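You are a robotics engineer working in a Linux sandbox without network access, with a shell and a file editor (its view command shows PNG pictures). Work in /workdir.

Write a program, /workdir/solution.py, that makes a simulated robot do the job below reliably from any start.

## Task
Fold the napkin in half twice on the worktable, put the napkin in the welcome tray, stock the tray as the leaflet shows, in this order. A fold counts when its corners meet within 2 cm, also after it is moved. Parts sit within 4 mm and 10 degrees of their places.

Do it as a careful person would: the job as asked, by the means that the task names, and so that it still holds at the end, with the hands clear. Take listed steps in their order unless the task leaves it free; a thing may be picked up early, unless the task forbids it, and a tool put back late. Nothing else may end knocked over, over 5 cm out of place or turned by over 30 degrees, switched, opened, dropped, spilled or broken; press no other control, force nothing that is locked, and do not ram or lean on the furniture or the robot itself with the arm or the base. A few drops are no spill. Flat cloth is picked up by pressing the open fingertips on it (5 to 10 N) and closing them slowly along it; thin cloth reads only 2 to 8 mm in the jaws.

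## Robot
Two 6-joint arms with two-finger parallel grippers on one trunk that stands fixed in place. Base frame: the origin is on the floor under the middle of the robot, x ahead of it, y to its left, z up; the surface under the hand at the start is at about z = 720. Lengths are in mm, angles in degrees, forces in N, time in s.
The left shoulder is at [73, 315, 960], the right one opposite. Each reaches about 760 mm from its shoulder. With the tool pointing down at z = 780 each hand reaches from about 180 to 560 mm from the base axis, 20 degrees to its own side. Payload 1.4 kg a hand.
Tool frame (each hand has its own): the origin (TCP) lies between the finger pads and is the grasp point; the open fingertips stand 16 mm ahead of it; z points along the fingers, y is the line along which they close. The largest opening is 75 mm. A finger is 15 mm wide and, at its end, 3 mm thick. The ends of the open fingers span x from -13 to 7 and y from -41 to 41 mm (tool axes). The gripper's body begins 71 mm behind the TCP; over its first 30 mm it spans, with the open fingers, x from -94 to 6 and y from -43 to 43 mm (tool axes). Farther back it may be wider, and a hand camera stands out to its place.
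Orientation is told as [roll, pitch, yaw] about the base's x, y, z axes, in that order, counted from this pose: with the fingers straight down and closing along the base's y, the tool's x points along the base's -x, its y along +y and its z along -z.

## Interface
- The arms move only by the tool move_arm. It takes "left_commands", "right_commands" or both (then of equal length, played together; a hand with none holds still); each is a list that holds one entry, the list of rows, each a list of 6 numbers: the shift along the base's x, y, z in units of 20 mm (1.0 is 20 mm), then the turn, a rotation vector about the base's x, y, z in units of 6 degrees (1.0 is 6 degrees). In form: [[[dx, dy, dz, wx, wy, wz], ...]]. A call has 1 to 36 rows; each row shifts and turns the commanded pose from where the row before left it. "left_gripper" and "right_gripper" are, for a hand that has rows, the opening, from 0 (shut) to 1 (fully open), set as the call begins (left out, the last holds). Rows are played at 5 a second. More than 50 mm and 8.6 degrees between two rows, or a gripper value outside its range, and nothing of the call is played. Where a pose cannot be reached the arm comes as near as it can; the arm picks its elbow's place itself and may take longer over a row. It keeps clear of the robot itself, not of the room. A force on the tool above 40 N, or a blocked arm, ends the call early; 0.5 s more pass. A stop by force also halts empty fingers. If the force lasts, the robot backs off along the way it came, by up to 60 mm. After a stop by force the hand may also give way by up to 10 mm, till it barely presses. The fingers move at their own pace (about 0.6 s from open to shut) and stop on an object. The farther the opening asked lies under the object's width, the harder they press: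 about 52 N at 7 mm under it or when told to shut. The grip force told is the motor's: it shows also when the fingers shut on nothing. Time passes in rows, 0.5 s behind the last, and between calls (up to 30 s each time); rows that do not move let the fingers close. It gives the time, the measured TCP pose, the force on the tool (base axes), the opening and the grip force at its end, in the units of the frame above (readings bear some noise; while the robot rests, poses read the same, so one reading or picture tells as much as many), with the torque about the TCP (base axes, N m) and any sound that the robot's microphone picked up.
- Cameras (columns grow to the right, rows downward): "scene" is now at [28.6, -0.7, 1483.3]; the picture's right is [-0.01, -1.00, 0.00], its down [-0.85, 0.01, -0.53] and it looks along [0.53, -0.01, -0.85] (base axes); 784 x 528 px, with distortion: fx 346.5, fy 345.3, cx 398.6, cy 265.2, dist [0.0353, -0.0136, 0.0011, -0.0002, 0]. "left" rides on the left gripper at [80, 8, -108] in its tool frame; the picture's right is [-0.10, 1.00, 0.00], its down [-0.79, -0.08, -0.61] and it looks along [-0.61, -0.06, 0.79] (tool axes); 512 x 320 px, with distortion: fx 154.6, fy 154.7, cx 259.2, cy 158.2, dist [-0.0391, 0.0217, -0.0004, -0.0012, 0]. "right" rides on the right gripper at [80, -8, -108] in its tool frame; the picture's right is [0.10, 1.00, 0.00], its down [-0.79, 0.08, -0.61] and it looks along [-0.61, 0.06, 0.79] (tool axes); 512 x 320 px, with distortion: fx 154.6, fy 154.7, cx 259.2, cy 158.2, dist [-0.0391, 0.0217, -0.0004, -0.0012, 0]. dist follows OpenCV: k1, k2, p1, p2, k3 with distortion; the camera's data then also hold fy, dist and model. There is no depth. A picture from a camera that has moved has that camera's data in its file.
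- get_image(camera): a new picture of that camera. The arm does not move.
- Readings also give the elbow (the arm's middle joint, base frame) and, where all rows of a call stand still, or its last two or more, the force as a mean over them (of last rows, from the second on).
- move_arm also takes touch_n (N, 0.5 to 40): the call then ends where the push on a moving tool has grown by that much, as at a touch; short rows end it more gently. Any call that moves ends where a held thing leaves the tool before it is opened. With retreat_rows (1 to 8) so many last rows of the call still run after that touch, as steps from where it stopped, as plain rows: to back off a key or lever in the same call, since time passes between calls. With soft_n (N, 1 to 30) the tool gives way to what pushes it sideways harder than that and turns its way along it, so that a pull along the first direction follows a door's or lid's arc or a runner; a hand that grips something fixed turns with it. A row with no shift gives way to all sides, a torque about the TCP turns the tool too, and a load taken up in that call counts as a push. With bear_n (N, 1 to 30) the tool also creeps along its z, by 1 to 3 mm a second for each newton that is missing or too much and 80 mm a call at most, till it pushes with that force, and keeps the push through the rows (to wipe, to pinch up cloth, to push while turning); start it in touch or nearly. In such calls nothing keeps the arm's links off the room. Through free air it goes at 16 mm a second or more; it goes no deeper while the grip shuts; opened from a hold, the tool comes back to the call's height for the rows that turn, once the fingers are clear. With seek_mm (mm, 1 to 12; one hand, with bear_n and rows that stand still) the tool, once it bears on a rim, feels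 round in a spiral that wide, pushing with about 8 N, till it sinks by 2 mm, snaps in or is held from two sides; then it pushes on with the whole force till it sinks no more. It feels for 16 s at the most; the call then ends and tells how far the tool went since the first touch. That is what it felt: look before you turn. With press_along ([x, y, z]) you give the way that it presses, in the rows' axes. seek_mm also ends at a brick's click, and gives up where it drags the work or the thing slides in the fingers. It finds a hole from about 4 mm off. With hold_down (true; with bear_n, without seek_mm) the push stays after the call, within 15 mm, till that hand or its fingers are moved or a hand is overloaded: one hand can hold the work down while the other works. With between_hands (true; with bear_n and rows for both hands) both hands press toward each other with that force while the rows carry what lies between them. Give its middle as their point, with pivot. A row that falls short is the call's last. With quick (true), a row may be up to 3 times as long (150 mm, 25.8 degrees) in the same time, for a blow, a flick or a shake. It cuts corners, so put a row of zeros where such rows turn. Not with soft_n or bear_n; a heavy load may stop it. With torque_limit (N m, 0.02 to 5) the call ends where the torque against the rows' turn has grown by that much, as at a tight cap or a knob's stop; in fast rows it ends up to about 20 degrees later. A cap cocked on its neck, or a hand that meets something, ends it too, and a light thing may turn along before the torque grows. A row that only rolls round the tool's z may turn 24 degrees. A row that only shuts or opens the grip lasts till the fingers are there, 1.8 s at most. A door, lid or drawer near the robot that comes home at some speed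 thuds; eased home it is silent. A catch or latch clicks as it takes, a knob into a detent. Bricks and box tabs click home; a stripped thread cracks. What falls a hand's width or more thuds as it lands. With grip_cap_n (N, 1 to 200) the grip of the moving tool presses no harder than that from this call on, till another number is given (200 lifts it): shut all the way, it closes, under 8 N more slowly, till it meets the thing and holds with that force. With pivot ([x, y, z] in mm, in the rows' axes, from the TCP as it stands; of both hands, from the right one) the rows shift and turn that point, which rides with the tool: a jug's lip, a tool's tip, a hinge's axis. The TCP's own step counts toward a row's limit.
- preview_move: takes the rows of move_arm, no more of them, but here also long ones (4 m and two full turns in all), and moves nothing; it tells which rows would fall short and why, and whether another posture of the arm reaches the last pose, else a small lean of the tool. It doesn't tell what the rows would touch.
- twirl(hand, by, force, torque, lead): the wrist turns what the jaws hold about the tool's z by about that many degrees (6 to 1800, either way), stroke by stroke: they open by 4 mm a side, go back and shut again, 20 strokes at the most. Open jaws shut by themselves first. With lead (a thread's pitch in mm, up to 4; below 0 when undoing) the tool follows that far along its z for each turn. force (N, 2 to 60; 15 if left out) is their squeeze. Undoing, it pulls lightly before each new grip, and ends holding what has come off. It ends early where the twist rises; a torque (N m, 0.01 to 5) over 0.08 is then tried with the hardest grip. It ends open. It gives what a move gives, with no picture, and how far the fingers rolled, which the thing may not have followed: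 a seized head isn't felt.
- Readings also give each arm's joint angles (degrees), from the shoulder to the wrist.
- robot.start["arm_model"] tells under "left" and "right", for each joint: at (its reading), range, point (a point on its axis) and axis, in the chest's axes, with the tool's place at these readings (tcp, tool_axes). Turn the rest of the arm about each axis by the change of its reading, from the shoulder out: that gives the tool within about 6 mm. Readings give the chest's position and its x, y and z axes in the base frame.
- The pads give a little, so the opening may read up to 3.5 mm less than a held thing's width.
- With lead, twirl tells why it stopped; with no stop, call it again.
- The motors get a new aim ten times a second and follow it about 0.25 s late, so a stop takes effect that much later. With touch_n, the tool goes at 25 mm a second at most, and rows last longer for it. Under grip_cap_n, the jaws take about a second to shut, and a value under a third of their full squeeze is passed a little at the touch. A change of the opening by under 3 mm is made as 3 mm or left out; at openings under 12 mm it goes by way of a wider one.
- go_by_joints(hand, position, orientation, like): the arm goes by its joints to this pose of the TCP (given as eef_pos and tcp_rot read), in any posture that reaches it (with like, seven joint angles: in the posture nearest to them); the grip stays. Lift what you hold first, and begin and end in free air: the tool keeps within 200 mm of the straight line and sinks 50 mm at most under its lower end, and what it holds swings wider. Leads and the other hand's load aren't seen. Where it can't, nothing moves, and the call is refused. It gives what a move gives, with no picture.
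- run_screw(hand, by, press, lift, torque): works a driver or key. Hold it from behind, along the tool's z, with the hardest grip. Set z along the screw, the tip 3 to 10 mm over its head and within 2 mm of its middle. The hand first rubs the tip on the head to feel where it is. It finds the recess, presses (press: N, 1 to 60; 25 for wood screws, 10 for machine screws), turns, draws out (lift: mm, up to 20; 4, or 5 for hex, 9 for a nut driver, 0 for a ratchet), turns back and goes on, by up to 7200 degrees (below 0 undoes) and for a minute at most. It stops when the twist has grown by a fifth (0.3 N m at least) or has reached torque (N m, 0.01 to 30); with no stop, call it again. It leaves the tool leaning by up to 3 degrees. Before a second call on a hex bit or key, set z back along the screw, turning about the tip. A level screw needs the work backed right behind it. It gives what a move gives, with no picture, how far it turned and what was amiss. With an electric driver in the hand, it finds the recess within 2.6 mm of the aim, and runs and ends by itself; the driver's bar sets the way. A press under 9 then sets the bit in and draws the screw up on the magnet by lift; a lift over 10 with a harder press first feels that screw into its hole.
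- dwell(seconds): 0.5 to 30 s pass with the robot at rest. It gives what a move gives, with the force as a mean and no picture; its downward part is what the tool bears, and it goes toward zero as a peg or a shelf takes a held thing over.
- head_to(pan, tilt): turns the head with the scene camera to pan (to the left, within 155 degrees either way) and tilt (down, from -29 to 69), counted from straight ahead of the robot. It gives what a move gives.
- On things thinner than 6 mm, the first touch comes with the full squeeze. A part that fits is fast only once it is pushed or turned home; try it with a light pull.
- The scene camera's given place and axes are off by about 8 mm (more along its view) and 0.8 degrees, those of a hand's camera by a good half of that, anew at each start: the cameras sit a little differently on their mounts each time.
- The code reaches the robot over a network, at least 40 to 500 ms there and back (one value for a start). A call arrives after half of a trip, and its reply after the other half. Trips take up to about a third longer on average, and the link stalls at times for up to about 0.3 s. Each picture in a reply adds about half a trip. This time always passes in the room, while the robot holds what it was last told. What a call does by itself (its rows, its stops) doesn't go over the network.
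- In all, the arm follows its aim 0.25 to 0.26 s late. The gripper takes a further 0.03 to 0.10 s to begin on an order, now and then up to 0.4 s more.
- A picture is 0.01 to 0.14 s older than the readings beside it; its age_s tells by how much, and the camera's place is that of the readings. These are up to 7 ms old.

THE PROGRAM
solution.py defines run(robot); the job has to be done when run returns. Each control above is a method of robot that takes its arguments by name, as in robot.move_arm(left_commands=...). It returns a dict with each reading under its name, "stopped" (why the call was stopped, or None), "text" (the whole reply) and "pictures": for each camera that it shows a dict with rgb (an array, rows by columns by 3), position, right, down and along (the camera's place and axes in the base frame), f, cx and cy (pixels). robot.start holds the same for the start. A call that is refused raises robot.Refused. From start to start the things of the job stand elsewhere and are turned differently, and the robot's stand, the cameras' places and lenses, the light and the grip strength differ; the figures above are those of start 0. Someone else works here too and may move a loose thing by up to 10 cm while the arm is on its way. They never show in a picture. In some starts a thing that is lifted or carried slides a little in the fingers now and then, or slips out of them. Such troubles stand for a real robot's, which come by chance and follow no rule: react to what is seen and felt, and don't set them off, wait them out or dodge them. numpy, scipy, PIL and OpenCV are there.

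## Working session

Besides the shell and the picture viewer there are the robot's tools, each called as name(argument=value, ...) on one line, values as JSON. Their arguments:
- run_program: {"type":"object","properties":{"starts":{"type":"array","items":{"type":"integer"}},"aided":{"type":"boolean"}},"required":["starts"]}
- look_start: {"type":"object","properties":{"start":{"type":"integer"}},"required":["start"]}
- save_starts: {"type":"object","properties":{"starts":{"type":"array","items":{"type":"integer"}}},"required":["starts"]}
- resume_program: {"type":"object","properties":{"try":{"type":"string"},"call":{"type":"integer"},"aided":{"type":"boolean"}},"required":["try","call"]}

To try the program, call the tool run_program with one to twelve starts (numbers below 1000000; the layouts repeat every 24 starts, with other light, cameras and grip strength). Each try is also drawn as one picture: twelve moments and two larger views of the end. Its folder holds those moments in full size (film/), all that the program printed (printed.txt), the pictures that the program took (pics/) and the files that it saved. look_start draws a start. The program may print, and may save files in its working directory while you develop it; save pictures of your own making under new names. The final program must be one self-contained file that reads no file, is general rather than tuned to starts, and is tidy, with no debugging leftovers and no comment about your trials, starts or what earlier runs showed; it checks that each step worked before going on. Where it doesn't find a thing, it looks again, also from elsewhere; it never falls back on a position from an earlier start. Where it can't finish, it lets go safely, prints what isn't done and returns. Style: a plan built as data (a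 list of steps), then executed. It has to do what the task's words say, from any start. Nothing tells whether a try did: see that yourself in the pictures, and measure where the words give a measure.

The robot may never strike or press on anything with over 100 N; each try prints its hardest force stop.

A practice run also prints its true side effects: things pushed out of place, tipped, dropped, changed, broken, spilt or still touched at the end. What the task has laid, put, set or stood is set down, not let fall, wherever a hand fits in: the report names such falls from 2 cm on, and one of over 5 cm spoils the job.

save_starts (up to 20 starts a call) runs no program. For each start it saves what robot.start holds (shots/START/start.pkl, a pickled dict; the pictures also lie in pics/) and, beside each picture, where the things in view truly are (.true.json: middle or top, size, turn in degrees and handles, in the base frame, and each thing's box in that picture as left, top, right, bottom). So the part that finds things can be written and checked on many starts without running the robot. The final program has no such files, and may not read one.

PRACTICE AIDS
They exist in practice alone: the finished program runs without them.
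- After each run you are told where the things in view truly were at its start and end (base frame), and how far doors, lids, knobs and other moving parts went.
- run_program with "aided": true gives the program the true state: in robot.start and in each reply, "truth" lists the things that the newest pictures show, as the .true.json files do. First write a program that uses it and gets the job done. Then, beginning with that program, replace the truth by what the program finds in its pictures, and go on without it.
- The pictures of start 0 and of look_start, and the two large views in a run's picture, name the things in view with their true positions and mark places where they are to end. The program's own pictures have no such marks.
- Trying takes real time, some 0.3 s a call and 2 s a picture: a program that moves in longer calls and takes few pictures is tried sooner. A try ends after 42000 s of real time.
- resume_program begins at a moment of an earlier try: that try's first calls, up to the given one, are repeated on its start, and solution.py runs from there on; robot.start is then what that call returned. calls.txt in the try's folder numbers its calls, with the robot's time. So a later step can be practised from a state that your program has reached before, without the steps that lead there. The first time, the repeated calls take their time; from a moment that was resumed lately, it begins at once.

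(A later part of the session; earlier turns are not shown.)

```bash
cd /workdir/dev; cat src/b_table.py src/d_room.py src/e_tray.py src/k_hands.py
```

```text
# ---------------------------------------------------------------- the table as a map

TABLE_Z = 720.0
TABLE_SIZE = np.array([800.0, 1230.0])
TABLE_THICK = 25.0
CELL = 2.0


def find_edge(view, middle, out, half, search):
    """Pixels on the straight edge near `middle` at which wood ends towards `out`."""
    along = np.cross(out, Z)
    s, t = np.arange(-search, search + 1.0), np.linspace(-half, half, 90)
    columns = np.arange(len(t))
    uv = view.project(middle + s[:, None, None] * out + t[None, :, None] * along)
    light = blur(logs(view.rgb)[..., :2].mean(-1), 0.6)
    drop = -np.gradient(blur(sample(light, uv), 0.8), axis=0) * view.shows(uv)
    yellow = blur(sample(view.rgb[..., 1].astype(np.float32) - view.rgb[..., 2], uv), 2)
    merit = np.clip(drop, 0, 0.06) * np.clip(np.roll(yellow, 12, axis=0) / 45, 0, 1) ** 2
    lines = np.concatenate([np.clip(np.arange(len(s))[:, None] + np.round(slope * t).astype(int), 0, len(s) - 1)
                            for slope in np.linspace(-0.06, 0.06, 49)])
    rows = np.clip(lines[merit[lines, columns].sum(1).argmax()] + np.arange(-4, 5)[:, None], 0, len(s) - 1)
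    w = np.maximum(drop[rows, columns], 0) ** 3
    good = w.max(0) > 0.012 ** 3
    if good.sum() < 5:
        raise Trouble('an edge of the table is not seen')
    at = (w * s[rows]).sum(0)[good] / w.sum(0)[good]
    return view.project(middle + at[:, None] * out + t[good, None] * along)


def level_on_table(view):
    """The head's view, corrected so that the table has its true shape, and the table's middle."""
    deep, wide = TABLE_SIZE
    under = TABLE_Z - TABLE_THICK
    near = find_edge(view, np.array([280, 0, under]), -X, 480, 120)
    x = np.median(view.on_plane(near, under)[:, 0])
    right = find_edge(view, np.array([x + deep / 2, -wide / 2 - 20, TABLE_Z]), -Y, deep / 2 - 20, 220)
    y = np.median(view.on_plane(right, TABLE_Z)[:, 1])
    left = find_edge(view, np.array([x + deep / 2, y + wide, TABLE_Z]), Y, deep / 2 - 20, 50)
    far = find_edge(view, np.array([x + deep, y + 220, TABLE_Z]), X, 180, 50)
    edges = [(near, under, 0, -deep / 2, 1.0), (right, TABLE_Z, 1, -wide / 2, 1.0),
             (left, TABLE_Z, 1, wide / 2, 1.0), (far, TABLE_Z, 0, deep / 2, 3.0)]

    def gaps(a):
        v = view.moved(a[:3], np.radians(a[3:6]))
        spin = turn(np.radians(a[8]) * Z)
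        return [(((v.on_plane(uv, z) - flat(a[6:8])) @ spin)[:, k] - at) / spread for uv, z, k, at, spread in edges]

    a = np.r_[np.zeros(6), x + deep / 2, y + wide / 2, 0]
    for loss in ('soft_l1', 'cauchy'):
        a = least_squares(lambda a: np.concatenate(gaps(a) + [a[:3] / 8, a[3:6] / 0.7, a[8:] / 0.3]),
                          a, loss=loss, f_scale=1.5).x
    if min((np.abs(g) < 1.5).sum() for g in gaps(a)[:3]) < 45 or abs(a[2]) > 45 or norm(a[3:6]) > 3.5:
        raise Trouble("the table's edges do not fit together")
    return view.moved(a[:3], np.radians(a[3:6])), a[6:8]


def bare_wood(rgb, seen):
    """Where a picture from above shows wood, knots included."""
    L = logs(rgb)
    red, yellow, light = blur(L[..., 0] - L[..., 1], 0.8), blur(L[..., 1] - L[..., 2], 0.8), L[..., 1]
    warm = seen & (yellow > 0.2) & (red > -0.05) & (light > 4.0)
    if warm.sum() < 50:
        return warm
    red0, yellow0 = np.median(red[warm]), np.median(yellow[warm])
    wood = seen & (np.abs(red - red0) < 0.16) & (np.abs(yellow - yellow0) < 0.2) & (light > 3.8)
    _, labels, stats, _ = cv2.connectedComponentsWithStats((~wood).astype(np.uint8))
    for i in np.flatnonzero(stats[:, 4] < 330):
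        left, top, w, h = stats[i, :4]
        box = np.s_[top:top + h, left:left + w]
        spot = labels[box] == i
        r = red[box][spot]
        if i and r.mean() > red0 and r.max() < red0 + 0.6 and yellow[box][spot].min() > 0.1 and seen[box][spot].all():
            wood[box] |= spot
    return shrink(wood, 2)


def grain(light, mask, fine, coarse):
    """The wood's pattern, free of shadows and exposure."""
    m = mask.astype(np.float32)

    def mean(a, sigma):
        return blur(a * m, sigma) / (blur(m, sigma) + 1e-4)

    band = (mean(light, fine) - mean(light, coarse)) * m
    return band / np.sqrt(mean(band * band, 3 * coarse) + 0.012 ** 2)


def brightness(rgb):
    return logs(rgb)[..., 1:].mean(-1)


class TableMap:
    """The table top from straight above."""

    def __init__(self, middle):
        self.low, self.high = middle - TABLE_SIZE / 2, middle + TABLE_SIZE / 2
        x, y = np.meshgrid(*[np.arange(a, b - 1e-6, CELL) for a, b in zip(self.low, self.high)], indexing='ij')
        self.points = np.stack([x, y, np.full(x.shape, TABLE_Z)], -1)
        self.light = np.zeros(x.shape, np.float32)
        self.known = np.zeros(x.shape, bool)

    def add(self, view, covered):
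        """Takes in the bare wood of a head picture where the map has none yet."""
        uv = view.project(self.points)
        rgb = sample(view.rgb.astype(np.float32), uv)
        bare = bare_wood(rgb, view.shows(uv)) & ~covered
        bare[:3] = bare[-3:] = bare[:, :3] = bare[:, -3:] = False
        light, both = brightness(rgb), bare & self.known
        light += blur((self.light - light) * both, 12) / (blur(both, 12) + 1e-4)
        self.light = np.where(self.known, self.light, light)
        self.known |= bare

    def locate(self, view, covered, search):
        """A hand's view moved to where it fits the map, how well it fits and the spread of its pose."""
        reach = min(2.3 * (view.p[2] - TABLE_Z), 420)
        (i, j), n = ((view.p[:2] - self.low) / CELL).astype(int), int(reach / CELL)
        box = np.s_[max(i - n, 0):max(i + n, 0), max(j - n, 0):max(j + n, 0)]
        P, light = self.points[box], self.light[box]
        if min(light.shape) < 20:
            return view, 0.0, None
        usable = self.known[box] & ~covered[box] & (np.linalg.norm(P[..., :2] - view.p[:2], axis=-1) < reach)
        rgb = view.rgb.astype(np.float32)
        coloured = shrink(np.ptp(cv2.blur(rgb, (3, 3)), axis=-1) > 22, 2).astype(np.float32)

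        def from_above(v, image, k=1):
            uv = v.project(P[::k, ::k])
            return sample(image, uv), v.shows(uv) & ((P[::k, ::k] - v.p) @ v.R[:, 2] > 20) & (sample(coloured, uv) > 0.9)

        if search:
            pad, soft, tries = 8, blur(brightness(rgb), 0.8), []
            target = np.pad(grain(cv2.blur(light, (2, 2))[::2, ::2], usable[::2, ::2], 0.8, 4), pad)
            back = -134 * view.R[:, 2]
            for spin in np.radians(list(itertools.product(np.arange(-6, 7, 2), repeat=3))):
                v = view.moved(turn(spin) @ back - back, spin)
                pattern = np.clip(grain(*from_above(v, soft, 2), 0.8, 4), -2, 2)
                _, top, _, at = cv2.minMaxLoc(cv2.matchTemplate(target, pattern, cv2.TM_CCORR))
                tries.append((top, v.moved((flat(at[::-1]) - flat([pad, pad])) * 2 * CELL)))
            view = max(tries, key=lambda t: t[0])[1]
        for fine, coarse, rounds in ((2.5, 10, 5), (1.2, 5, 8)):
            image, seen = from_above(view, rgb)
            wood = bare_wood(image, seen) & usable
            use = shrink(wood, 1)
            if use.sum() < 400:
                return view, 0.0, None
            a = grain(light, wood, fine, coarse)
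            for _ in range(rounds):
                b = grain(brightness(from_above(view, rgb)[0]), wood, fine, coarse)
                gx, gy = (g[use] for g in np.gradient((a + b) / 2, CELL))
                d = (P - view.p)[use]
                n = np.c_[gx, gy, -(gx * d[:, 0] + gy * d[:, 1]) / d[:, 2]]
                J, e = np.c_[n, np.cross(d, n)], (b - a)[use]
                w = 1 / (1 + (blur((b - a) ** 2, 4)[use] / 0.4) ** 2) / (1 + e * e)
                H = (J * w[:, None]).T @ J + np.diag([0.3, 0.3, 0.3, 3e3, 3e3, 3e3])
                step = np.linalg.solve(H, J.T @ (w * e))
                view = view.moved(step[:3], step[3:])
                if norm(step[:3]) < 0.1:
                    break
        fit = (a * b)[use].mean() / np.sqrt((a * a)[use].mean() * (b * b)[use].mean())
        return view, float(fit), 20 * np.linalg.inv(H)
# ---------------------------------------------------------------- solids and clearances


@dataclass
class Solid:
    """A box, or a cylinder along its own z."""
    centre: np.ndarray
    axes: np.ndarray
    half: np.ndarray
    round: bool = False

    def distance(self, points):
        c = np.abs((points - self.centre) @ self.axes)
        d = np.stack([np.hypot(c[..., 0], c[..., 1]), c[..., 2]], -1) - self.half[1:] if self.round else c - self.half
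        return np.linalg.norm(np.maximum(d, 0), axis=-1) + np.minimum(d.max(-1), 0)

    def corners(self):
        return self.centre + (np.array(list(itertools.product((-1, 1), repeat=3))) * self.half) @ self.axes.T


def block(low, high):
    return Solid((np.array(low) + high) / 2, np.eye(3), (np.array(high) - low) / 2)


def furniture(table):
    """The robot's platform and the cabinets beside the table."""
    (near, right), (_, left) = table.low, table.high
    return [block([-300, -430, 600], [186, 430, 872]),
            block([near + 280, left, 600], [1500, 1500, 865]), block([near + 280, -1500, 600], [1500, right, 865])]


def clearance(spheres, solids):
    middles, radii = spheres
    return min([(solid.distance(middles) - radii).min() for solid in solids], default=1e3)


def gap_between(a, b):
    return (np.linalg.norm(a[0][:, None] - b[0][None], axis=-1) - a[1][:, None] - b[1][None]).min()


def hidden(view, table, solids):
    """The cells of the map that solids hide from a camera."""
    mask = np.zeros(table.known.shape, np.uint8)
    for solid in solids:
        d = solid.corners() - view.p
        cells = ((view.p + d * (TABLE_Z - view.p[2]) / d[:, 2:])[:, :2] - table.low) / CELL
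        cv2.fillConvexPoly(mask, cv2.convexHull(np.round(cells[:, ::-1]).astype(np.int32)), 1)
    return mask > 0
# ---------------------------------------------------------------- the tray

TRAY_HALF = np.array([114.0, 178.0])
RIM = 8.0
RIM_Z = 748.0
BED_Z = 726.0
BED_LONG = 214.0


@dataclass
class Tray:
    """The welcome tray. In its own axes x runs along the rack's rows and y points to the rack."""
    centre: np.ndarray
    yaw: float

    @property
    def axes(self):
        return turn(np.radians(self.yaw) * Z)

    def at(self, x, y, z):
        return at_height(self.centre + self.axes @ [x, y, 0], z)

    @property
    def bed(self):
        return self.at(0, RIM + BED_LONG / 2 - TRAY_HALF[1], BED_Z)

    def solids(self):
        w, h = TRAY_HALF
        boxes = [(-w, RIM - w, -h, h), (w - RIM, w, -h, h), (-w, w, -h, RIM - h), (-w, w, RIM + BED_LONG - h, h)]
        return [Solid(self.at((a + b) / 2, (c + d) / 2, (TABLE_Z + RIM_Z) / 2), self.axes, np.array([b - a, d - c, RIM_Z - TABLE_Z]) / 2)
                for a, b, c, d in boxes]
# ---------------------------------------------------------------- moving about

# The point of the shut fingers that touches the table.
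NIB = np.array([5.0, 0.0, 13.0])
TRAVEL_Z = 880.0
ARM_GAP = 24.0


def nib_of(pose):
    return pose[0] + pose[1] @ NIB


def by_nib(point, R):
    return point - R @ NIB, R


class Worker:
    """The robot at its table: pictures, and ways through the room."""

    def __init__(self, robot):
        self.body = Body(robot)
        self.left, self.right = self.arms = self.body.arms
        self.head = self.table = self.covered = None

    def solids(self):
        return furniture(self.table) + self.things() if self.table else []

    def other(self, arm):
        return self.right if arm is self.left else self.left

    def leaned(self, arm, point, R, margin=7.0, least=-30, room=-1e3, opening=30.0):
        """The pose with the nib at a point, leaned outward from `R` as little as reach and room allow."""
        axis = np.cross(unit(flat(point) - arm.chain.base), Z)
        for lean in sorted(range(least, 90, 5), key=abs):
            pose = by_nib(point, turn(np.radians(lean) * axis) @ R)
            q = arm.joints(pose, margin=margin)
            if q is not None and (room < 0 or clearance(arm.shape(q, opening), self.solids()) > room):
                return pose
        raise Trouble(f'the {arm.name} hand cannot reach {point.round()}')

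    @staticmethod
    def gap(poses, opening):
        """How far hands at these poses are from each other."""
        shapes = [arm.shape(arm.joints(pose, margin=1), opening) for arm, pose in poses.items()]
        return gap_between(*shapes) if len(shapes) > 1 else np.inf

    def raised(self, arm, pose, by):
        try:
            return self.leaned(arm, nib_of(pose) + by * Z, pose[1], 5.0, room=10.0)
        except Trouble:
            return self.leaned(arm, nib_of(pose) + by * Z, pose[1], 3.0)

    def tracks_apart(self, tracks):
        """Whether the arms keep clear of each other when they follow these tracks together."""
        shapes = []
        for arm in self.arms:
            track = tracks.get(arm, np.array([arm.q, arm.q]))
            marks = arm.effort(track, 40)
            shapes.append([arm.shape(q, arm.opening) for q in resampled(track, marks, np.linspace(0, marks[-1], 16))])
        gaps = [gap_between(*two) for two in zip(*shapes)]
        return min(gaps) > min(ARM_GAP + 12, gaps[0], gaps[-1]) - 4

    def way_over(self, arm, goal, aside):
        """A joint track to a pose, over everything that stands on the table, that comes in from `aside` mm to the arm's side."""
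        ends = [arm.pose, goal] + [self.leaned(arm, nib_of(goal) + aside * arm.side * Y, goal[1], 3.0)] * (aside > 0)
        for extra in (0, 40, 80, 130, 180):
            start, end, *beside = [self.raised(arm, pose, max(TRAVEL_Z + extra - nib_of(pose)[2], 0)) for pose in ends]
            over = arm.along_joints(*[arm.joints(pose, margin=1) for pose in (start, *beside, end)])
            if min(clearance(arm.shape(q, FULL_OPENING), self.solids()) for q in over[min(2, len(over) - 1)::2]) > 12:
                break
        down = [arm.joints(blend(end, goal, t), margin=1) for t in (0.5, 1)]
        return arm.along_joints(*over[1:], *[q for q in down if q is not None])

    def part_hands(self):
        """Moves the hands apart, one at a time, where they block each other."""
        for arm, attempt in itertools.product(self.arms, range(3)):
            other, moves = self.other(arm), []
            for way in map(unit, itertools.product((-1, 0, 1), (0, arm.side), (0, 1))):
                pose = shifted(arm.pose, 35 * way)
                q = arm.joints(pose)
                if q is not None and way.any() and clearance(arm.shape(q, arm.opening), self.solids()) > 3:
                    moves.append((gap_between(arm.shape(q, arm.opening), other.shape(other.q, other.opening)), q))
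            for _, q in sorted(moves, key=lambda move: -move[0])[:5]:
                if not self.body.play({arm: arm.along_joints(q)}, pace=15):
                    break

    def travel(self, goals, grips=None):
        try:
            self.go_over(goals, grips)
        except Trouble:
            self.part_hands()
            self.go_over(goals, grips)

    def go_over(self, goals, grips):
        """Takes hands to poses by their joints."""
        low = [arm for arm in goals if nib_of(arm.pose)[2] < TRAVEL_Z - 15]
        if low:
            self.body.move({arm: [self.raised(arm, arm.pose, TRAVEL_Z - nib_of(arm.pose)[2])] for arm in low}, rest=0)
        for aside in (0, 80, 160):
            tracks = {arm: self.way_over(arm, goal, aside) for arm, goal in goals.items()}
            if self.tracks_apart(tracks):
                return self.body.follow(tracks, pace=40, grips=grips)
            for a, b in itertools.permutations(goals, 2):
                if self.tracks_apart({a: tracks[a]}) and self.tracks_apart({a: tracks[a][[-1, -1]], b: tracks[b]}):
                    for arm in (a, b):
                        self.body.follow({arm: tracks[arm]}, pace=40, grips=grips and {arm: grips[arm]})
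                    return None
        self.body.move({arm: [self.leaned(arm, nib_of(arm.pose) + 120 * arm.side * Y, arm.pose[1], 3.0)] for arm in goals})
        self.body.follow({arm: self.way_over(arm, goal, 160) for arm, goal in goals.items()}, pace=40, grips=grips)

    def park(self, *arms):
        """Takes hands out of the head's view of the table."""
        goals = {arm: (np.array([150, arm.side * 555, 1000.0]), tool(arm.side * 70, 10)) for arm in arms or self.arms}
        goals = {arm: goal for arm, goal in goals.items() if norm(goal[0] - arm.pose[0]) > 40}
        if goals:
            self.travel(goals)

    def overview(self):
        return self.body.picture('scene').placed(self.head.p, self.head.R)

    def look(self, arm):
        return self.body.look(arm, self.table, self.covered)
```

```bash
cd /workdir/dev; cat src/g_cloth.py hs.py p_lab6.py p_lab4.py
```

```text
# ---------------------------------------------------------------- seeing the napkin

NAPKIN = 288.0
CHECK = 27.0


@dataclass
class Bend:
    """A convex bend of an outline: its point, the ways along the outline from it, and its angle."""
    point: np.ndarray
    ahead: np.ndarray
    behind: np.ndarray
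    angle: float
    index: int

    @property
    def inward(self):
        return heading(bearing(self.ahead) + self.angle / 2)

    @property
    def hold(self):
        """Where to pinch it, and the hand's yaw."""
        inset = np.clip(19 / np.tan(np.radians(self.angle / 2)), 15, 38)
        return self.point + inset * self.inward, bearing(self.inward)


@dataclass
class Cloth:
    """The napkin's outline on the table, counter-clockwise, a point every two millimetres.

    `weave` holds, for each point, four times the direction of the checks beside it as a complex number.
    """
    outline: np.ndarray
    weave: np.ndarray
    mask: np.ndarray
    points: np.ndarray = None
    redness: np.ndarray = None

    def phase(self, point, across):
        """How far a point lies beyond the middle of the nearest red stripe, counted along `across`."""
        d = self.points - point
        weights = np.exp(-(d @ across / 20) ** 2 / 2 - (d @ np.cross(Z, across) / 25) ** 2 / 2)
        return -np.angle((weights * self.redness) @ np.exp(2j * np.pi * (d @ across) / CHECK)) * CHECK / (2 * np.pi)

    def on_border(self, points, across):
        """The points moved along `across` onto the nearest border between a red and a white stripe."""
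        phases = np.array([self.phase(point, across) for point in points])
        border = np.sign(np.sin(2 * np.pi * phases / CHECK).sum()) * CHECK / 4
        return [point + wrap(border - phase, CHECK) * across for point, phase in zip(points, phases)]

    @property
    def area(self):
        return cv2.contourArea(self.outline[:, :2].astype(np.float32))

    @property
    def middle(self):
        m = cv2.moments(self.outline[:, :2].astype(np.float32))
        return np.array([m['m10'] / m['m00'], m['m01'] / m['m00'], TABLE_Z])

    def corners(self):
        """The corners of the four straight sides that fit the outline best: near right, far right, far left, near left."""
        box = cv2.boxPoints(cv2.minAreaRect(self.outline[:, :2].astype(np.float32))).astype(float)
        box = np.c_[box, np.full(4, TABLE_Z)]
        box = box[np.argsort([bearing(p - box.mean(0)) for p in box])]
        sides, tangents = [], np.roll(self.outline, -2, axis=0) - np.roll(self.outline, 2, axis=0)
        for a, b in zip(box, np.roll(box, -1, axis=0)):
            u = unit(b - a)
            n = np.cross(Z, u)
            s, d = (self.outline - a) @ u, (self.outline - a) @ n
            near = (np.abs(s / norm(b - a) - 0.5) < 0.42) & (d < 0.4 * np.abs((box - a) @ n).max()) & (tangents @ u > 6.5)
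            slope, offset = np.polyfit(s[near], d[near], 1) if near.sum() > 5 else (0, 0)
            sides.append((a + offset * n, u + slope * n))
        return np.array([p + u * np.linalg.lstsq(np.c_[u, -v], q - p, rcond=None)[0][0]
                         for (p, u), (q, v) in zip(sides[-1:] + sides[:-1], sides)])

    def sides(self):
        """The lengths of the right, far, left and near side."""
        corners = self.corners()
        return np.linalg.norm(np.roll(corners, -1, axis=0) - corners, axis=1)

    def bluntness(self):
        """How far the outline stays from each corner."""
        return np.linalg.norm(self.corners()[:, None] - self.outline, axis=-1).min(1)

    def bends(self):
        n = 14
        ahead, behind = (np.roll(self.outline, k, axis=0) - self.outline for k in (-n, n))
        angles = np.degrees(np.arctan2(np.cross(ahead, behind)[:, 2], (ahead * behind).sum(1))) % 360
        bends = []
        for i in np.flatnonzero((angles == ndimage.minimum_filter1d(angles, 2 * n + 1, mode='wrap')) & (angles < 165)):
            sides = [self.outline.take(i + way * np.arange(4, 24), axis=0, mode='wrap') for way in (1, -1)]
            u, v = (unit(side[10:].mean(0) - side[:10].mean(0)) for side in sides)
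            along = np.linalg.lstsq(np.c_[u, -v], sides[1].mean(0) - sides[0].mean(0), rcond=None)[0][0]
            tip = sides[0].mean(0) + along * u - self.outline[i]
            bends.append(Bend(self.outline[i] + unit(tip) * min(norm(tip), 6), u, v, (bearing(v) - bearing(u)) % 360, i))
        return [bend for bend in bends if bend.angle < 165]

    def alignment(self, indices, way):
        """How well the checks beside these points of the outline follow a direction, from -1 to 1."""
        return (self.weave.take(indices, mode='wrap') * np.exp(-4j * np.radians(bearing(way)))).real.mean()

    def squareness(self, bend):
        """How much a bend looks like one of the napkin's own corners, from 0 to 1."""
        steps = np.arange(4, 24)
        aligned = min(self.alignment(bend.index + steps, bend.ahead), self.alignment(bend.index - steps, bend.behind))
        return np.clip(aligned / 0.6, 0, 1) * np.clip((35 - abs(bend.angle - 88)) / 20, 0, 1)

    def hems(self):
        """Stretches of the outline between two bends as (merit, start, end). Long, straight ones along the checks are best."""
        found = []
        for a, b in itertools.permutations(self.bends(), 2):
            chord = b.point - a.point
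            part = np.arange(a.index, a.index + (b.index - a.index) % len(self.outline)) % len(self.outline)
            if 110 < norm(chord) < 1.25 * NAPKIN and 2 * len(part) < 1.5 * norm(chord):
                off = np.abs((self.outline[part] - a.point) @ np.cross(Z, unit(chord)))
                merit = norm(chord) * (0.3 + 0.7 * self.alignment(part, chord)) - 2.5 * off.mean()
                merit += sum(50 * self.squareness(bend) - 0.4 * max(bend.angle - 100, 0) for bend in (a, b))
                found.append((merit - 3 * max(norm(chord) - NAPKIN - 14, 0), a, b))
        return sorted(found, key=lambda hem: -hem[0])

    def far_sides(self):
        """For a heap: pairs of bends, far enough apart for two hands, as (merit, right, left). The farthest are best."""
        return [(2 * (a.point[0] + b.point[0]), a, b) for a, b in itertools.permutations(self.bends(), 2)
                if b.point[1] - a.point[1] > 105]


def find_cloth(view, table, ignored, height=TABLE_Z + 3):
    """The largest patch of red and white checks on the table, outside the `ignored` cells."""
    points = table.points + (height - TABLE_Z) * Z
    uv = view.project(points)
    L = logs(sample(view.rgb.astype(np.float32), uv))
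    red, yellow = blur(L[..., 0] - L[..., 1], 0.5), blur(L[..., 1] - L[..., 2], 0.6)
    wood = table.known & view.shows(uv)
    paler = np.median(yellow[wood]) - yellow
    pale = (paler > 0.165) & (L.max(-1) > 3.7) & view.shows(uv) & ~ignored
    checks = shrink(pale & (red > np.median(red[wood]) + 0.3), 1)
    count, labels, stats, _ = cv2.connectedComponentsWithStats(shrink(grow(pale & grow(checks, 15), 1), 2).astype(np.uint8))
    if count < 2 or stats[1:, 4].max() * CELL ** 2 < 6000:
        raise Trouble('the napkin is not seen')
    core = ndimage.binary_fill_holes(grow(labels == 1 + stats[1:, 4].argmax(), 2) & pale)
    around = grow(core, 12) & ~grow(core, 6) & wood
    white = shrink(core, 1) & (red < local_mean(red, shrink(core, 1), 6))
    level = local_mean(yellow, around, 8)
    share = (level - yellow) / np.maximum(level - local_mean(yellow, white, 6), 0.1)
    mask = ndimage.binary_fill_holes(shrink(core, 2) | grow(core, 5) & (share > 0.5) & ~ignored)
    mask = grow(shrink(mask, 1), 1)
    fine = cv2.resize(blur(mask, 0.8), None, fx=2, fy=2) > 0.5
    contour = max(cv2.findContours(fine.astype(np.uint8), cv2.RETR_EXTERNAL, cv2.CHAIN_APPROX_NONE)[0], key=len)[:, 0]
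    line = table.low + (contour[:, ::-1] - 0.5) * CELL / 2
    line = ndimage.gaussian_filter1d(line, 1.5, axis=0, mode='wrap')
    if cv2.contourArea(line.astype(np.float32), True) < 0:
        line = line[::-1]
    marks = np.r_[0, np.cumsum(np.linalg.norm(np.diff(line, axis=0), axis=1))]
    line = resampled(line, marks, np.arange(0, marks[-1], 2))
    cells = tuple(np.clip((line - table.low) / CELL, 0, np.array(mask.shape) - 1).astype(int).T)
    inner = shrink(mask, 1)
    pattern = (red - local_mean(red, inner, 5)) * inner
    ways, power = np.arange(0, 180, 15), []
    for way in ways:
        phase = points @ heading(way) * 2 * np.pi / CHECK
        power.append(blur(blur(pattern * np.cos(phase), 6) ** 2 + blur(pattern * np.sin(phase), 6) ** 2, 4)[cells])
    weave = np.exp(4j * np.radians(ways)) @ power / (np.sum(power, axis=0) + 1e-9)
    weave /= np.abs(weave) + 0.15
    return Cloth(np.c_[line, np.full(len(line), TABLE_Z)], weave, mask, table.points[inner], pattern[inner])
"""dev harness: logging wrappers round the built module"""
import sys,pickle,time,os,traceback
sys.path.insert(0,'/workdir/dev')
import sol
from sol import *
np.set_printoptions(precision=1,suppress=True,linewidth=200)
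_F=None; STATE=dict(n=0,t=0,truth=None,t0=time.time(),pics=[])
def log(*a):
    global _F
    if _F is None: _F=open('log.txt','w')
    _F.write(f"[{STATE['n']} {STATE['t']:.0f}s {time.time()-STATE['t0']:.0f}r] "+' '.join(str(x) for x in a)+'\n');_F.flush()
_call=Body.call
def call(self,control,**k):
    r=_call(self,control,**k); STATE['n']+=1; STATE['t']=r.get('time_s',STATE['t'])
    if r.get('truth') is not None: STATE['truth']=r['truth']
    if control!='preview_move':
      for l in r['text'].split('\n'):
        if any(w in l for w in('reach','sound','touch','left the','slip','heard')): log('   !',l[:160])
    if r['stopped']: log('   stopped',r['stopped'])
    return r
Body.call=call
def truth(name):
    T=[t for t in STATE['truth'] or [] if t['name']==name and 'centre' in t]
    return T[0] if T else None
def ypl(R):
    a=Rotation.from_matrix(R@DOWN.T).as_euler('xyz',degrees=True); return np.array([a[2],-a[1],a[0]])
def keep(view,tag,**k):
    STATE['pics'].append(dict(n=STATE['n'],view=view,tag=tag,truth=STATE['truth'],**k))
_look=Body.look
def look(self,arm,*a,**k):
    v=_look(self,arm,*a,**k); fit,w,g,sp=self.last_fit
    log(f'  look {arm.name} fit {fit:.2f} innov',w.p-g.p,np.degrees(turn_of(w.R@g.R.T)),'resid',w.p-v.p,'at',arm.pose[0],ypl(arm.pose[1]),'mount',arm.mount,f'{arm.tip_match:.2f}')
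    keep(v,arm.name,pose=arm.pose,read=arm.read,opening=arm.opening,fit=fit,raw=w)
    return v
Body.look=look
def dump(): pickle.dump(STATE['pics'],open('pics.pkl','wb'))
def guarded(f):
    def run(robot):
        if 'arm_model' not in robot.start:
            pass
        try: f(robot)
        except Exception: log(traceback.format_exc()); print('EXC',traceback.format_exc()[-300:])
        finally: dump()
    return run

def setup(robot):
    """aided dev start: park, level, map in the true frame"""
    b=Body(robot)
    b.play({a:a.along_joints(a.joints(park(a))) for a in b.arms}); b.call('head_to',pan=0,tilt=58)
    head,mid=level_on_table(b.picture('scene'))
    off=flat(mid-[t for t in STATE['truth'] if t['name']=='worktable'][0]['top'][:2]); log('map off',off)
    head=head.moved(-off); M=TableMap(mid-off[:2])
    t=truth('welcome tray'); d=(M.points-t['centre'])@turn(np.radians(t['yaw'])*Z)
    cov=(abs(d[...,0])<140)&(abs(d[...,1])<200); M.add(head,cov)
    return b,head,M,cov
def park(a): return np.array([150,a.side*555,1000.]),tool(a.side*70,10)
def startno(): return int(os.getcwd().split('start')[-1])

def tsolids():
    if STATE.get('sid') is not STATE['all']: STATE['sid']=STATE['all']; STATE['sol']=_tsolids()
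    return STATE['sol']
def _tsolids():
    out=[]
    for t in STATE['all']:
        if 'centre' in t and 'size' in t and t['name']!='napkin':
            R=turn(np.radians(t['yaw'])*Z); h=np.array(t['size'])/2; c=np.array(t['centre'])
            if t.get('tilt',0)>45: h=np.array([h[2],h[2],h[0]]) if 'flask' not in t['name'] else np.array([45,45,20])
            if t['name']=='welcome tray': out+=Tray(c,t['yaw']).solids(); continue
            if 'leaflet' in t['name']: out.append(Solid(c+[50,0,0],R,h-[0,50,0])); continue
            out.append(Solid(c,R,h))
    return out
def aided(cls,robot):
    class W(cls):
        def things(s): return tsolids()
    globals()['W']=W; W.__qualname__='W'; W.__module__='hs'
    w=W(robot); w.park(); w.body.call('head_to',pan=0,tilt=58)
    head,mid=level_on_table(w.body.picture('scene')); STATE['all']=STATE['truth']
    off=flat(mid-[t for t in STATE['truth'] if t['name']=='worktable'][0]['top'][:2]); log('map off',off)
    w.head=head.moved(-off); w.table=M=TableMap(mid-off[:2])
    t=truth('welcome tray'); d=(M.points-t['centre'])@turn(np.radians(t['yaw'])*Z)
    w.covered=(abs(d[...,0])<122)&(abs(d[...,1])<186); M.add(w.head,w.covered)
    w.N=N=np.array(truth('napkin')['centre'])
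    for d,z,yaw in [((-90,135),900,25),((-40,135),890,-10),((-100,125),800,-20)]:
        w.travel({a:w.leaned(a,at_height(N+[d[0],a.side*d[1],0],z),tool(-a.side*yaw)) for a in w.arms})
        for a in w.arms: w.look(a)
    return w
def save(w,name):
    r=w.body.robot; w.body.robot=None; pickle.dump((w.__dict__,STATE['all']),open(name+'.pkl','wb')); w.body.robot=r; log('SAVED',name,'after call',STATE['n'])
def resumed(cls,robot,path):
    class W(cls):
        def things(s): return tsolids()
    w=W.__new__(W); w.__dict__,STATE['all']=pickle.load(open(path,'rb')); w.body.robot=robot; return w
def nap(tag=''):
    t=truth('napkin')
    if t: log('NAP',tag,t['top_z'],t['lies_open'],np.array(t['own_corners']).astype(int).tolist())
    return t
if hasattr(sol,'Worker'):
    _ov=Worker.overview
    def ov(s):
        v=_ov(s); keep(v,'scene'); nap(); return v
    Worker.overview=ov
    _gr=Body.grip
    def gr(s,o,*a,**k):
        r=_gr(s,o,*a,**k); log('  grip',*[f'{x.name} {x.opening} {x.squeeze}N nib {nib_of(x.pose)} {ypl(x.pose[1])} F {x.force}' for x in o]); return r
    Body.grip=gr
def variant():
    L=open('/workdir/dev/variants.txt').read().strip().split('\n'); open('/workdir/dev/variants.txt','w').write('\n'.join(L[1:])); log('VARIANT',L[0]); return eval(L[0])
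def OC(): return np.array(truth('napkin')['own_corners'],float)
def gaps():
    oc=OC(); return [round(norm(oc[i]-oc[j])) for i,j in ((0,1),(2,3),(1,2),(3,0),(0,2),(1,3))]
def hooks(w):
    def hook(tag,pinches=None):
        if tag=='plan':
            STATE['pics'][-1]['poses']=[p.pose for p in pinches.values()]; log('PLAN',[(p.point.round(),round(p.yaw),p.lean) for p in pinches.values()]); return
        log('  ',tag,*[f'{a.name[0]} open {a.opening} nib {nib_of(a.pose)}' for a in w.arms])
        if tag in('hang','over','down'): w.overview(); STATE['pics'][-1]['tag']=tag
        if tag in ('hang',):
            for a in w.arms:
                if a.opening<74 or nib_of(a.pose)[2]<740: keep(w.body.picture(a.name),'h'+tag)
    sol.HOOK=hook
def see(w,tag):
    c=w.see_cloth(); STATE['pics'][-1]['cloth']=c; log('SEE',tag,'area',round(c.area/NAPKIN**2,2),'sides',c.sides().round(),'true',truth('napkin')['lies_open'],gaps(),OC()[:,2]-720); return c
def ccw():
    oc=OC(); oc[:,2]=720; return oc[np.argsort([bearing(p-oc.mean(0)) for p in oc])]

def ttray():
    t=[t for t in STATE['all'] if t['name']=='welcome tray' and 'centre' in t][0]; return Tray(np.array(t['centre']),t['yaw'])
def old_resumed(cls,robot,path,start):
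    w=resumed(cls,robot,path); s=pickle.load(open(f'/workdir/shots/{start}/start.pkl','rb'))
    for a in w.arms:
        a.chain=Chain(s['arm_model'][a.name],np.array(s['chest position'])); a.weights=None
    w.body.call('dwell',seconds=.5); return w
import sys; sys.path.insert(0,'/workdir/dev')
from hs import *
from p_lab4 import look_at,closeups,from_tray
import random
def hk(w):
    def hook(tag,a=None):
        if tag=='plan':
            STATE['pics'][-1].update(poses=[p.pose for p in a.values()],P=dict(P),pinches=list(a.values())); log('PLAN',w.stage,P['shake'],P['unpinch'],[(p.point.round(),round(p.yaw),p.lean,p.opening) for p in a.values()]); STATE['P']=a; return
        if tag=='note': log('NOTE',a); return
        if tag=='ends': STATE['pics'][-1]['ends']=a; return
        if tag in('pressed','lifted'): log('  ',tag,*[f'{x.name[0]} open {x.opening} sq {x.squeeze} off {nib_of(x.pose)-p.point} F {x.force}' for x,p in STATE['P'].items()])
        if tag=='before' or tag=='hang' and (w.stage in(1,2) or P['shake']): w.overview(); STATE['pics'][-1].update(tag='hang',stage=w.stage); log(tag.upper(),w.stage,gaps(),OC()[:,2]-720)
    sol.HOOK=hook
def late(): return time.time()-STATE['t0']>LIMIT
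def ready(w,c):
    a,b,cc,d=w.in_order(c)
    return c.area>.9*NAPKIN**2 and abs(norm(a-d)-NAPKIN)<12 and min(norm(b-a),norm(cc-d))>NAPKIN-24 and abs(unit(b-a+cc-d)[0])>.85 and c.bluntness().max()<20
def attempt(w,f,*a):
    try: f(*a); return True
    except Trouble as e: log('TROUBLE',e,[x.opening for x in w.arms],[l.split('in ')[-1] for l in traceback.format_exc().split('\n') if 'File' in l][-4:])
def cycle(w,rng):
    log('CYCLE'); best=0; stale=0; skip=False; w.stage=0
    while not late():
        c=look_at(w,'spread'); dump()
        if len(w.grips)==2 and ready(w,c) and not skip:
            w.stage=1; P['shake']=0; ok=attempt(w,w.fold_once,c); w.stage=0
            if ok: break
            skip=True; continue
        skip=False; stale=0 if c.area>best+2500 or c.area>.7*NAPKIN**2 else stale+1; best=max(best,c.area); one=stale==3
        if one: best=0
        P.update(shake=rng.choice([0,1,1,2]),unpinch=rng.choice([0,1,1])); attempt(w,w.spread_once,c,one)
        if STATE['n']>900: return True
    else: return True
    P['shake']=0; c=look_at(w,'fold1'); g=sorted(gaps())
    if g[1]>24:
        if late(): return True
        attempt(w,lambda:w.lay(first(w.unfold_strip(c),'no unfold'))); return
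    if not attempt(w,w.swivel,c): return
    c=look_at(w,'swivel'); save(w,f'half{STATE["n"]}'); w.stage=2
    if not attempt(w,w.fold_again,c): return
    c=look_at(w,'fold2'); closeups(w,'packet'); save(w,f'quarter{STATE["n"]}')
    if max(gaps())<30:
        w.stage=3; attempt(w,w.put_in_tray,c,ttray()); w.park(); w.overview(); STATE['pics'][-1].update(stage=3,what='tray')
        log('SEE tray',gaps(),((OC()-ttray().bed)@ttray().axes).round().tolist()); w.stage=0; closeups(w,'intray')
        if time.time()-STATE['t0']<LIMIT-900: attempt(w,from_tray,w)
        else: return True
    elif time.time()-STATE['t0']<LIMIT-700:
        w.stage=0; m=OC().mean(0); attempt(w,lambda:w.lay(first(w.unfold_by(at_height(m+42*unit(flat(c.middle-m)),723)),'no unfold')))
    else: return True
LIMIT=2700
@guarded
def run(robot):
    w=aided(NapkinWork,robot); hk(w); n=startno(); rng=random.Random(n)
    P.update([dict(roll2=20,ahead2=210),dict(roll2=40,ahead2=185)][n//24%2])
    while not late() and not cycle(w,rng): dump()
import sys; sys.path.insert(0,'/workdir/dev')
from hs import *
import random
def hk(w):
    def hook(tag,a=None):
        if tag=='plan':
            STATE['pics'][-1].update(poses=[p.pose for p in a.values()],P=dict(P),pinches=list(a.values())); log('PLAN',[(p.point.round(),round(p.yaw),p.lean,p.opening) for p in a.values()]); STATE['P']=a; return
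        if tag=='note': log('NOTE',a); return
        if tag=='ends': STATE['pics'][-1]['ends']=a; return
        if tag in('pressed','lifted'): log('  ',tag,*[f'{x.name[0]} open {x.opening} sq {x.squeeze} off {nib_of(x.pose)-p.point} F {x.force}' for x,p in STATE['P'].items()]); return
        if w.stage and tag in('hang',): w.overview(); STATE['pics'][-1].update(tag='hang',stage=w.stage); log('HANG',w.stage,gaps(),OC()[:,2]-720)
    sol.HOOK=hook
def look_at(w,tag):
    c=see(w,tag); STATE['pics'][-1].update(stage=w.stage,what=tag,grips=list(w.grips)); return c
def closeups(w,tag):
    m=OC().mean(0); A=w.left if tag=='packet' and m[1]>-60 else w.right; out=bearing(m-A.chain.base)
    for d in (-55,55):
        try:
            w.travel({A:w.leaned(A,at_height(m+15*heading(out+d),775),tool(out+d),6.0,room=8.0)},{A:75}); w.look(A); STATE['pics'][-1]['about']=tag
        except Trouble as e: log('closeup',e)
def from_tray(w):
    A=w.right; oc=OC(); c=oc[oc[:,2].argmax()]; T=ttray(); p=at_height(c+36*unit(flat(T.bed-c)),729)
    for k in range(5):
        Q=w.choose_pinches({A:Pinch(p,bearing(p-A.chain.base),34,press=5)},80)
        if Q: break
        p=p+12*unit(flat(T.bed-p))
    way=heading(100); place=w.free_places()[0]; end=place+120*way; start=end-250*way
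    w.lay(first([Q and w.plan_lay(Q,[start+380*Z,start+330*Z,(start+end)/2+160*Z,end+5*Z],Y)],'no way from tray'))
def late(): return time.time()-STATE['t0']>LIMIT
def ready(w,c):
    a,b,cc,d=w.in_order(c)
    return c.area>.86*NAPKIN**2 and abs(norm(a-d)-NAPKIN)<12 and min(norm(b-a),norm(cc-d))>NAPKIN-34 and abs(unit(b-a+cc-d)[0])>.85 and c.bluntness().max()<20
def cycle(w,rng):
    P.update(side1=rng.choice([1,1,-1]))
    log('CYCLE',P); w.stage=0; best=0; stale=0
    for i in range(10):
        c=look_at(w,'spread')
        if len(w.grips)==2 and ready(w,c): break
        if late(): return
        stale=0 if c.area>best+2500 or c.area>.7*NAPKIN**2 else stale+1; best=max(best,c.area); one=stale==3
        if one: best=0
        try: w.spread_once(c,one)
        except Trouble as e: log('TROUBLE',e,[a.opening for a in w.arms])
    else: return
    save(w,f'flat{STATE["n"]}'); w.stage=1; w.fold_once(c); c=look_at(w,'fold1')
    if sorted(gaps())[1]>27:
        if late(): return
        w.stage=0; w.lay(first(w.unfold_strip(c),'no unfold')); return
    save(w,f'half{STATE["n"]}'); w.stage=2; w.fold_again(c); c=look_at(w,'fold2'); closeups(w,'packet')
    save(w,f'quarter{STATE["n"]}')
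    if max(gaps())<27:
        w.stage=3; w.put_in_tray(c,ttray()); w.park(); w.overview(); STATE['pics'][-1].update(stage=3,what='tray')
        log('SEE tray',gaps(),((OC()-ttray().bed)@ttray().axes).round().tolist()); w.stage=0; closeups(w,'intray')
        if time.time()-STATE['t0']<LIMIT-700: from_tray(w)
        else: return True
    elif time.time()-STATE['t0']<LIMIT-500:
        w.stage=0; m=OC().mean(0); w.lay(first(w.unfold_by(at_height(m+42*unit(flat(c.middle-m)),723)),'no unfold'))
    else: return True
LIMIT=2200
@guarded
def run(robot):
    w=aided(NapkinWork,robot); hk(w); n=startno(); rng=random.Random(n); k=n//24%6
    P.update(inset=[45,45,32,32,20,55][k],roll=[0,-20,0,-20,0,0][k])
    while not late():
        try:
            if cycle(w,rng): break
        except Trouble as e: log('TROUBLE',e,traceback.format_exc().split('\n')[-6:-3])
        dump()
```

```bash
cd /workdir/dev; python t69.py 067 | cut -c1-420; ls ../runs/067_start*/quarter* | tr '\n' ' '; cat t69.py; cat t67.py; cat mock.py
```

```text
624: .2 <2s-> .51 <2s-> .92 F1[3,5] <2--> SW[4,5] F2[29] TRAY25 <1--> .36 <2su> .6 <2su> .84 <2su> .91 T .91 <2-u> .95 F1[4,14] <2-u> SW[4,10] F2[57]
626: .2 <2s-> .61 <2s-> .92 F1[6,18] <2--> SW[6,16] F2[73] <1--> .37 <2su> .34 <2su> T .32 <2S-> .5 <2-u> .86 <2S-> .91 F1[10,21] <2--> SW[12,19] F2[33]
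628: .2 <2S-> .53 <2-u> .87 <2s-> .93 <2Su> T .93 <2Su> T .93 F1[12,13] <2-u> SW[11,15] T .26 <2S-> .26 <2Su> T .2 <2su> .44 <2su> .67 <2S->
632: .2 <2s-> .63 <2--> .86 <2su> .9 <2--> T .9 F1[43,53] <2--> .96 F1[2,14] <2--> SW[3,14] T .5 <2su> .49 <2Su> .53 <2Su> .78 <2s-> .9 F1[10,34]
634: .2 <2s-> .79 <2-u> .89 F1[5,16] <2-u> SW[4,16] F2[25] TRAY31 <1-u> .3 <2Su> .54 <2su> .9 F1[7,11] <2-u> SW[7,11] F2[68]
640: .2 <2-u> .61 <2S-> .87 <2-u> .84 <2su> .79 <2su> .82 <2Su> .81 <2Su> .82 <2S-> .73 <2su> .76 <2s-> .75 <2-u> .71 <2s->
649: .2 <2s-> T .2 <2su> .67 <2-u> .89 <2s-> .95 T .95 <2su> .91 <2S-> .94 T .94 <2su> .96 F1[2,17] <2-u> SW[2,17] F2[35]
651: .2 <2-u> T .21 <2su> .6 <2--> .97 F1[4,4] <2--> SW[2,6] F2[25] TRAY22 <1--> .45 <2s-> T .44 <2su> .72 <2su> .9 <2-u> .93 F1[12,37] <2-u> .89 <2-->
653: .2 <2Su> .63 <2su> .91 F1[24,37] <2-u> T .3 <2su> .42 <2Su> .61 <2Su> .93 F1[7,9] <2-u> SW[7,9] F2[26] TRAY33
657: .2 <2su> .72 <2su> .73 <2su> .91 F1[11,12] <2-u> SW[10,10] F2[29] TRAY25 <1-u> T .25 <1-u> .35 <2Su> .36 <2S-> .61 <2--> T .58 <2s-> .56 <2-u>
662: .2 <2--> .61 <2su> T .59 <2su> .57 <2Su> .54 <1-u> .31 <2Su> .53 <2Su> .54 <2-u> .62 <2Su> .53 <2s->
665: .2 <2su> .73 <2Su> .86 <2su> .87 <2s-> .87 <2Su> .95 <2s-> .94 T .94 <2s-> .95 F1[7,10] <2--> SW[5,8] T .51 <2su> .51 <2Su> .49 <2su>
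../runs/067_start624/quarter123.pkl ../runs/067_start624/quarter329.pkl ../runs/067_start626/quarter125.pkl ../runs/067_start626/quarter313.pkl ../runs/067_start634/quarter125.pkl ../runs/067_start634/quarter280.pkl ../runs/067_start649/quarter238.pkl ../runs/067_start651/quarter140.pkl ../runs/067_start653/quarter238.pkl ../runs/067_start657/quarter154.pkl import sys,re,glob
for r in sorted(glob.glob(f'/workdir/runs/{sys.argv[1]}_*')):
    o=r.split('start')[-1]+':'
    for l in open(r+'/log.txt'):
        if 'SEE' in l:
            m=re.search(r'SEE (\w+) area ([\d.]+).* true ([\d.]+) (\[.*?\])',l)
            if not m: o+=' TRAY'+str(max(eval(re.search(r'tray (\[.*?\])',l).group(1)))); continue
            g=sorted(eval(m.group(4))); k=m.group(1)
            o+=' '+m.group(3)[1:] if k=='spread' else f' F1[{g[0]},{g[1]}]' if k=='fold1' else f' SW[{g[0]},{g[1]}]' if k=='swivel' else f' F2[{g[-1]}]'
        elif 'PLAN 0' in l:
            m=re.search(r'PLAN 0 (\d) (\d)',l); o+=f' <{l.count("array")}{"-sS"[int(m.group(1))]}{"-u"[int(m.group(2))]}>'
        elif 'TROUBLE' in l: o+=' T'
        elif 'no shake' in l: o+='!'
    print(o[:900])
from t31 import *
import collections
n=int(sys.argv[1]); why=collections.Counter(); _h=ClothWork.holding
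def holding(s,stop,margins=(11.0,)):
    try: return _h(s,stop,margins)
    except Trouble:
        r=[]
        for a,(p,R) in stop.items():
            try: s.leaned(a,p,R,margins[0])
            except Trouble: r.append(a.name+' ik'); continue
            try: s.leaned(a,p,R,margins[0],room=margins[0])
            except Trouble: r.append(a.name+' room')
        why[(tuple(r),tuple(np.round(p[[0,2]])))]+=1; raise
ClothWork.holding=holding
_a=NapkinWork.abreast
def ab(s,*a):
    r=_a(s,*a); why['abreast',bool(r)]+=1; return r
NapkinWork.abreast=ab
_l=NapkinWork.lanes
def ln(s,*a):
    r=_l(s,*a); why['lanes',tuple(r)]+=1; return r
NapkinWork.lanes=ln
print(job(n)); print(why.most_common(8))
"""offline kinematic stand-in for the robot"""
import sys,json,pickle; sys.path.insert(0,'/workdir/dev')
import sol
from sol import *
import hs
import traceback
NAMES=['finger']*2*len(FINGER)+['body']*9+['neck','m1','m2','wrist','rod','rod','cam']+['fore']*7+['mot']*2
class Mock:
    class Refused(Exception): pass
    def __init__(s,n):
        s.start=pickle.load(open(f'/workdir/shots/{n%24}/start.pkl','rb')); s.arms={k:Arm(k,s.start) for k in('left','right')}
        s.cmd={k:a.read for k,a in s.arms.items()}; s.qc={k:a.q.copy() for k,a in s.arms.items()}; s.open={k:75. for k in s.arms}
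        s.t=0; s.solids=lambda:[]; s.held=1.5; s.reset()
    def reset(s): s.gap=s.room=1e3; s.j3=1e3; s.short=0
    def reply(s,text=''):
        r=dict(stopped=None,text=text,time_s=s.t)
        for k,a in s.arms.items():
            p,R=a.chain.pose(a.q); y=hs.ypl(R); q=np.zeros(7); q[JOINTS]=np.degrees(a.q)
            r.update({k+'_eef_pos':p,k+'_tcp_rot':[y[2],-y[1],y[0]],k+'_joint angles':q,k+'_opening':s.open[k],k+'_finger_force':20,k+'_contact_force':[0,0,0]})
        return r
    def head_to(s,**k): return s.reply()
    def dwell(s,**k): return s.reply()
    def move_arm(s,**k):
        c0=dict(s.cmd); text=''; n=max(len(k.get(a+'_commands',[[]])[0]) for a in s.arms); assert 1<=n<=36; s.t+=n/5+.8
        for h in s.arms:
            if h+'_gripper' in k: s.open[h]=k[h+'_gripper']*75 or s.held
        for i in range(n):
            for h,a in s.arms.items():
                if h+'_commands' not in k: continue
                r=np.array(k[h+'_commands'][0][i]); assert norm(r[:3])<=(7.5 if k.get("quick") else 2.5) and norm(r[3:])<=8.6/6,r
                c=s.cmd[h]=s.cmd[h][0]+20*r[:3],turn(np.radians(6*r[3:]))@s.cmd[h][1]; q=a.chain.solve(c,0)
                if q is None: text='out of reach'; s.short+=1; s.short==1 and print('SHORT',h,i,n,np.degrees(s.qc[h]).round(),c[0].round(),hs.ypl(c[1]).round(),'belief err',s.w and [(x.chain.pose(x.q+x.lag)[0]-c0[h][0]).round() for x in s.w.arms if x.name==h],[f.name for f in traceback.extract_stack() if 'sol.py' in f.filename][-6:-2]); s.cmd[h]=a.chain.pose(s.qc[h]); continue
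                s.qc[h]=q; a.q=np.clip(a.q,q-SLACK,q+SLACK); s.j3=min(s.j3,np.degrees(q[2]))
            S=[a.shape(a.q,s.open[h]) for h,a in s.arms.items()]; g=gap_between(*S); s.near(S)
            if g<s.gap: s.gap=g; a,b=S; D=np.linalg.norm(a[0][:,None]-b[0][None],axis=-1)-a[1][:,None]-b[1][None]; i_,j_=np.unravel_index(D.argmin(),D.shape); s.gapwhy=[NAMES[i_],NAMES[j_],a[0][i_].round()]+[f'{f.name}:{f.lineno}' for f in traceback.extract_stack()][-8:-4]
        return s.reply(text)
    def near(s,S):
        for (c,r),h in zip(S,s.arms):
            for j,x in enumerate(s.solids()):
                d=x.distance(c+max(0,718-c[:,2].min())*Z)-r
                if d.min()<s.room:
                    s.room=d.min(); s.why=f"({h} {NAMES[d.argmin()]} vs {j}@{x.centre.round()} nib {nib_of(s.arms[h].chain.pose(s.arms[h].q)).round()} in {[f.name for f in traceback.extract_stack() if 'sol.py' in f.filename][-7:-3]})"
    def report(s):
        r=f'gap {s.gap:.0f} {s.gapwhy if s.gap<32 else ""} room {s.room:.0f} {s.why if s.room<4 else ""} j3 {s.j3:.0f} short {s.short} t {s.t:.0f}'; s.reset(); return r
def true_things(n):
    T=json.load(open(f'/workdir/shots/{n%24}/pics/000_scene.true.json')); return T if isinstance(T,list) else T['things']
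def worker(cls,n,all_=None):
    hs.log=lambda *a:None
    m=Mock(n); hs.STATE['all']=T=all_ or true_things(n)
    class W(cls):
        def things(s): return hs.tsolids()
        def look(s,arm): pass
    w=W(m); w.table=TableMap(np.array([t for t in T if t['name']=='worktable'][0]['top'][:2])); m.solids=w.solids; m.w=w
    w.covered=np.zeros_like(w.table.known); return w,m
```

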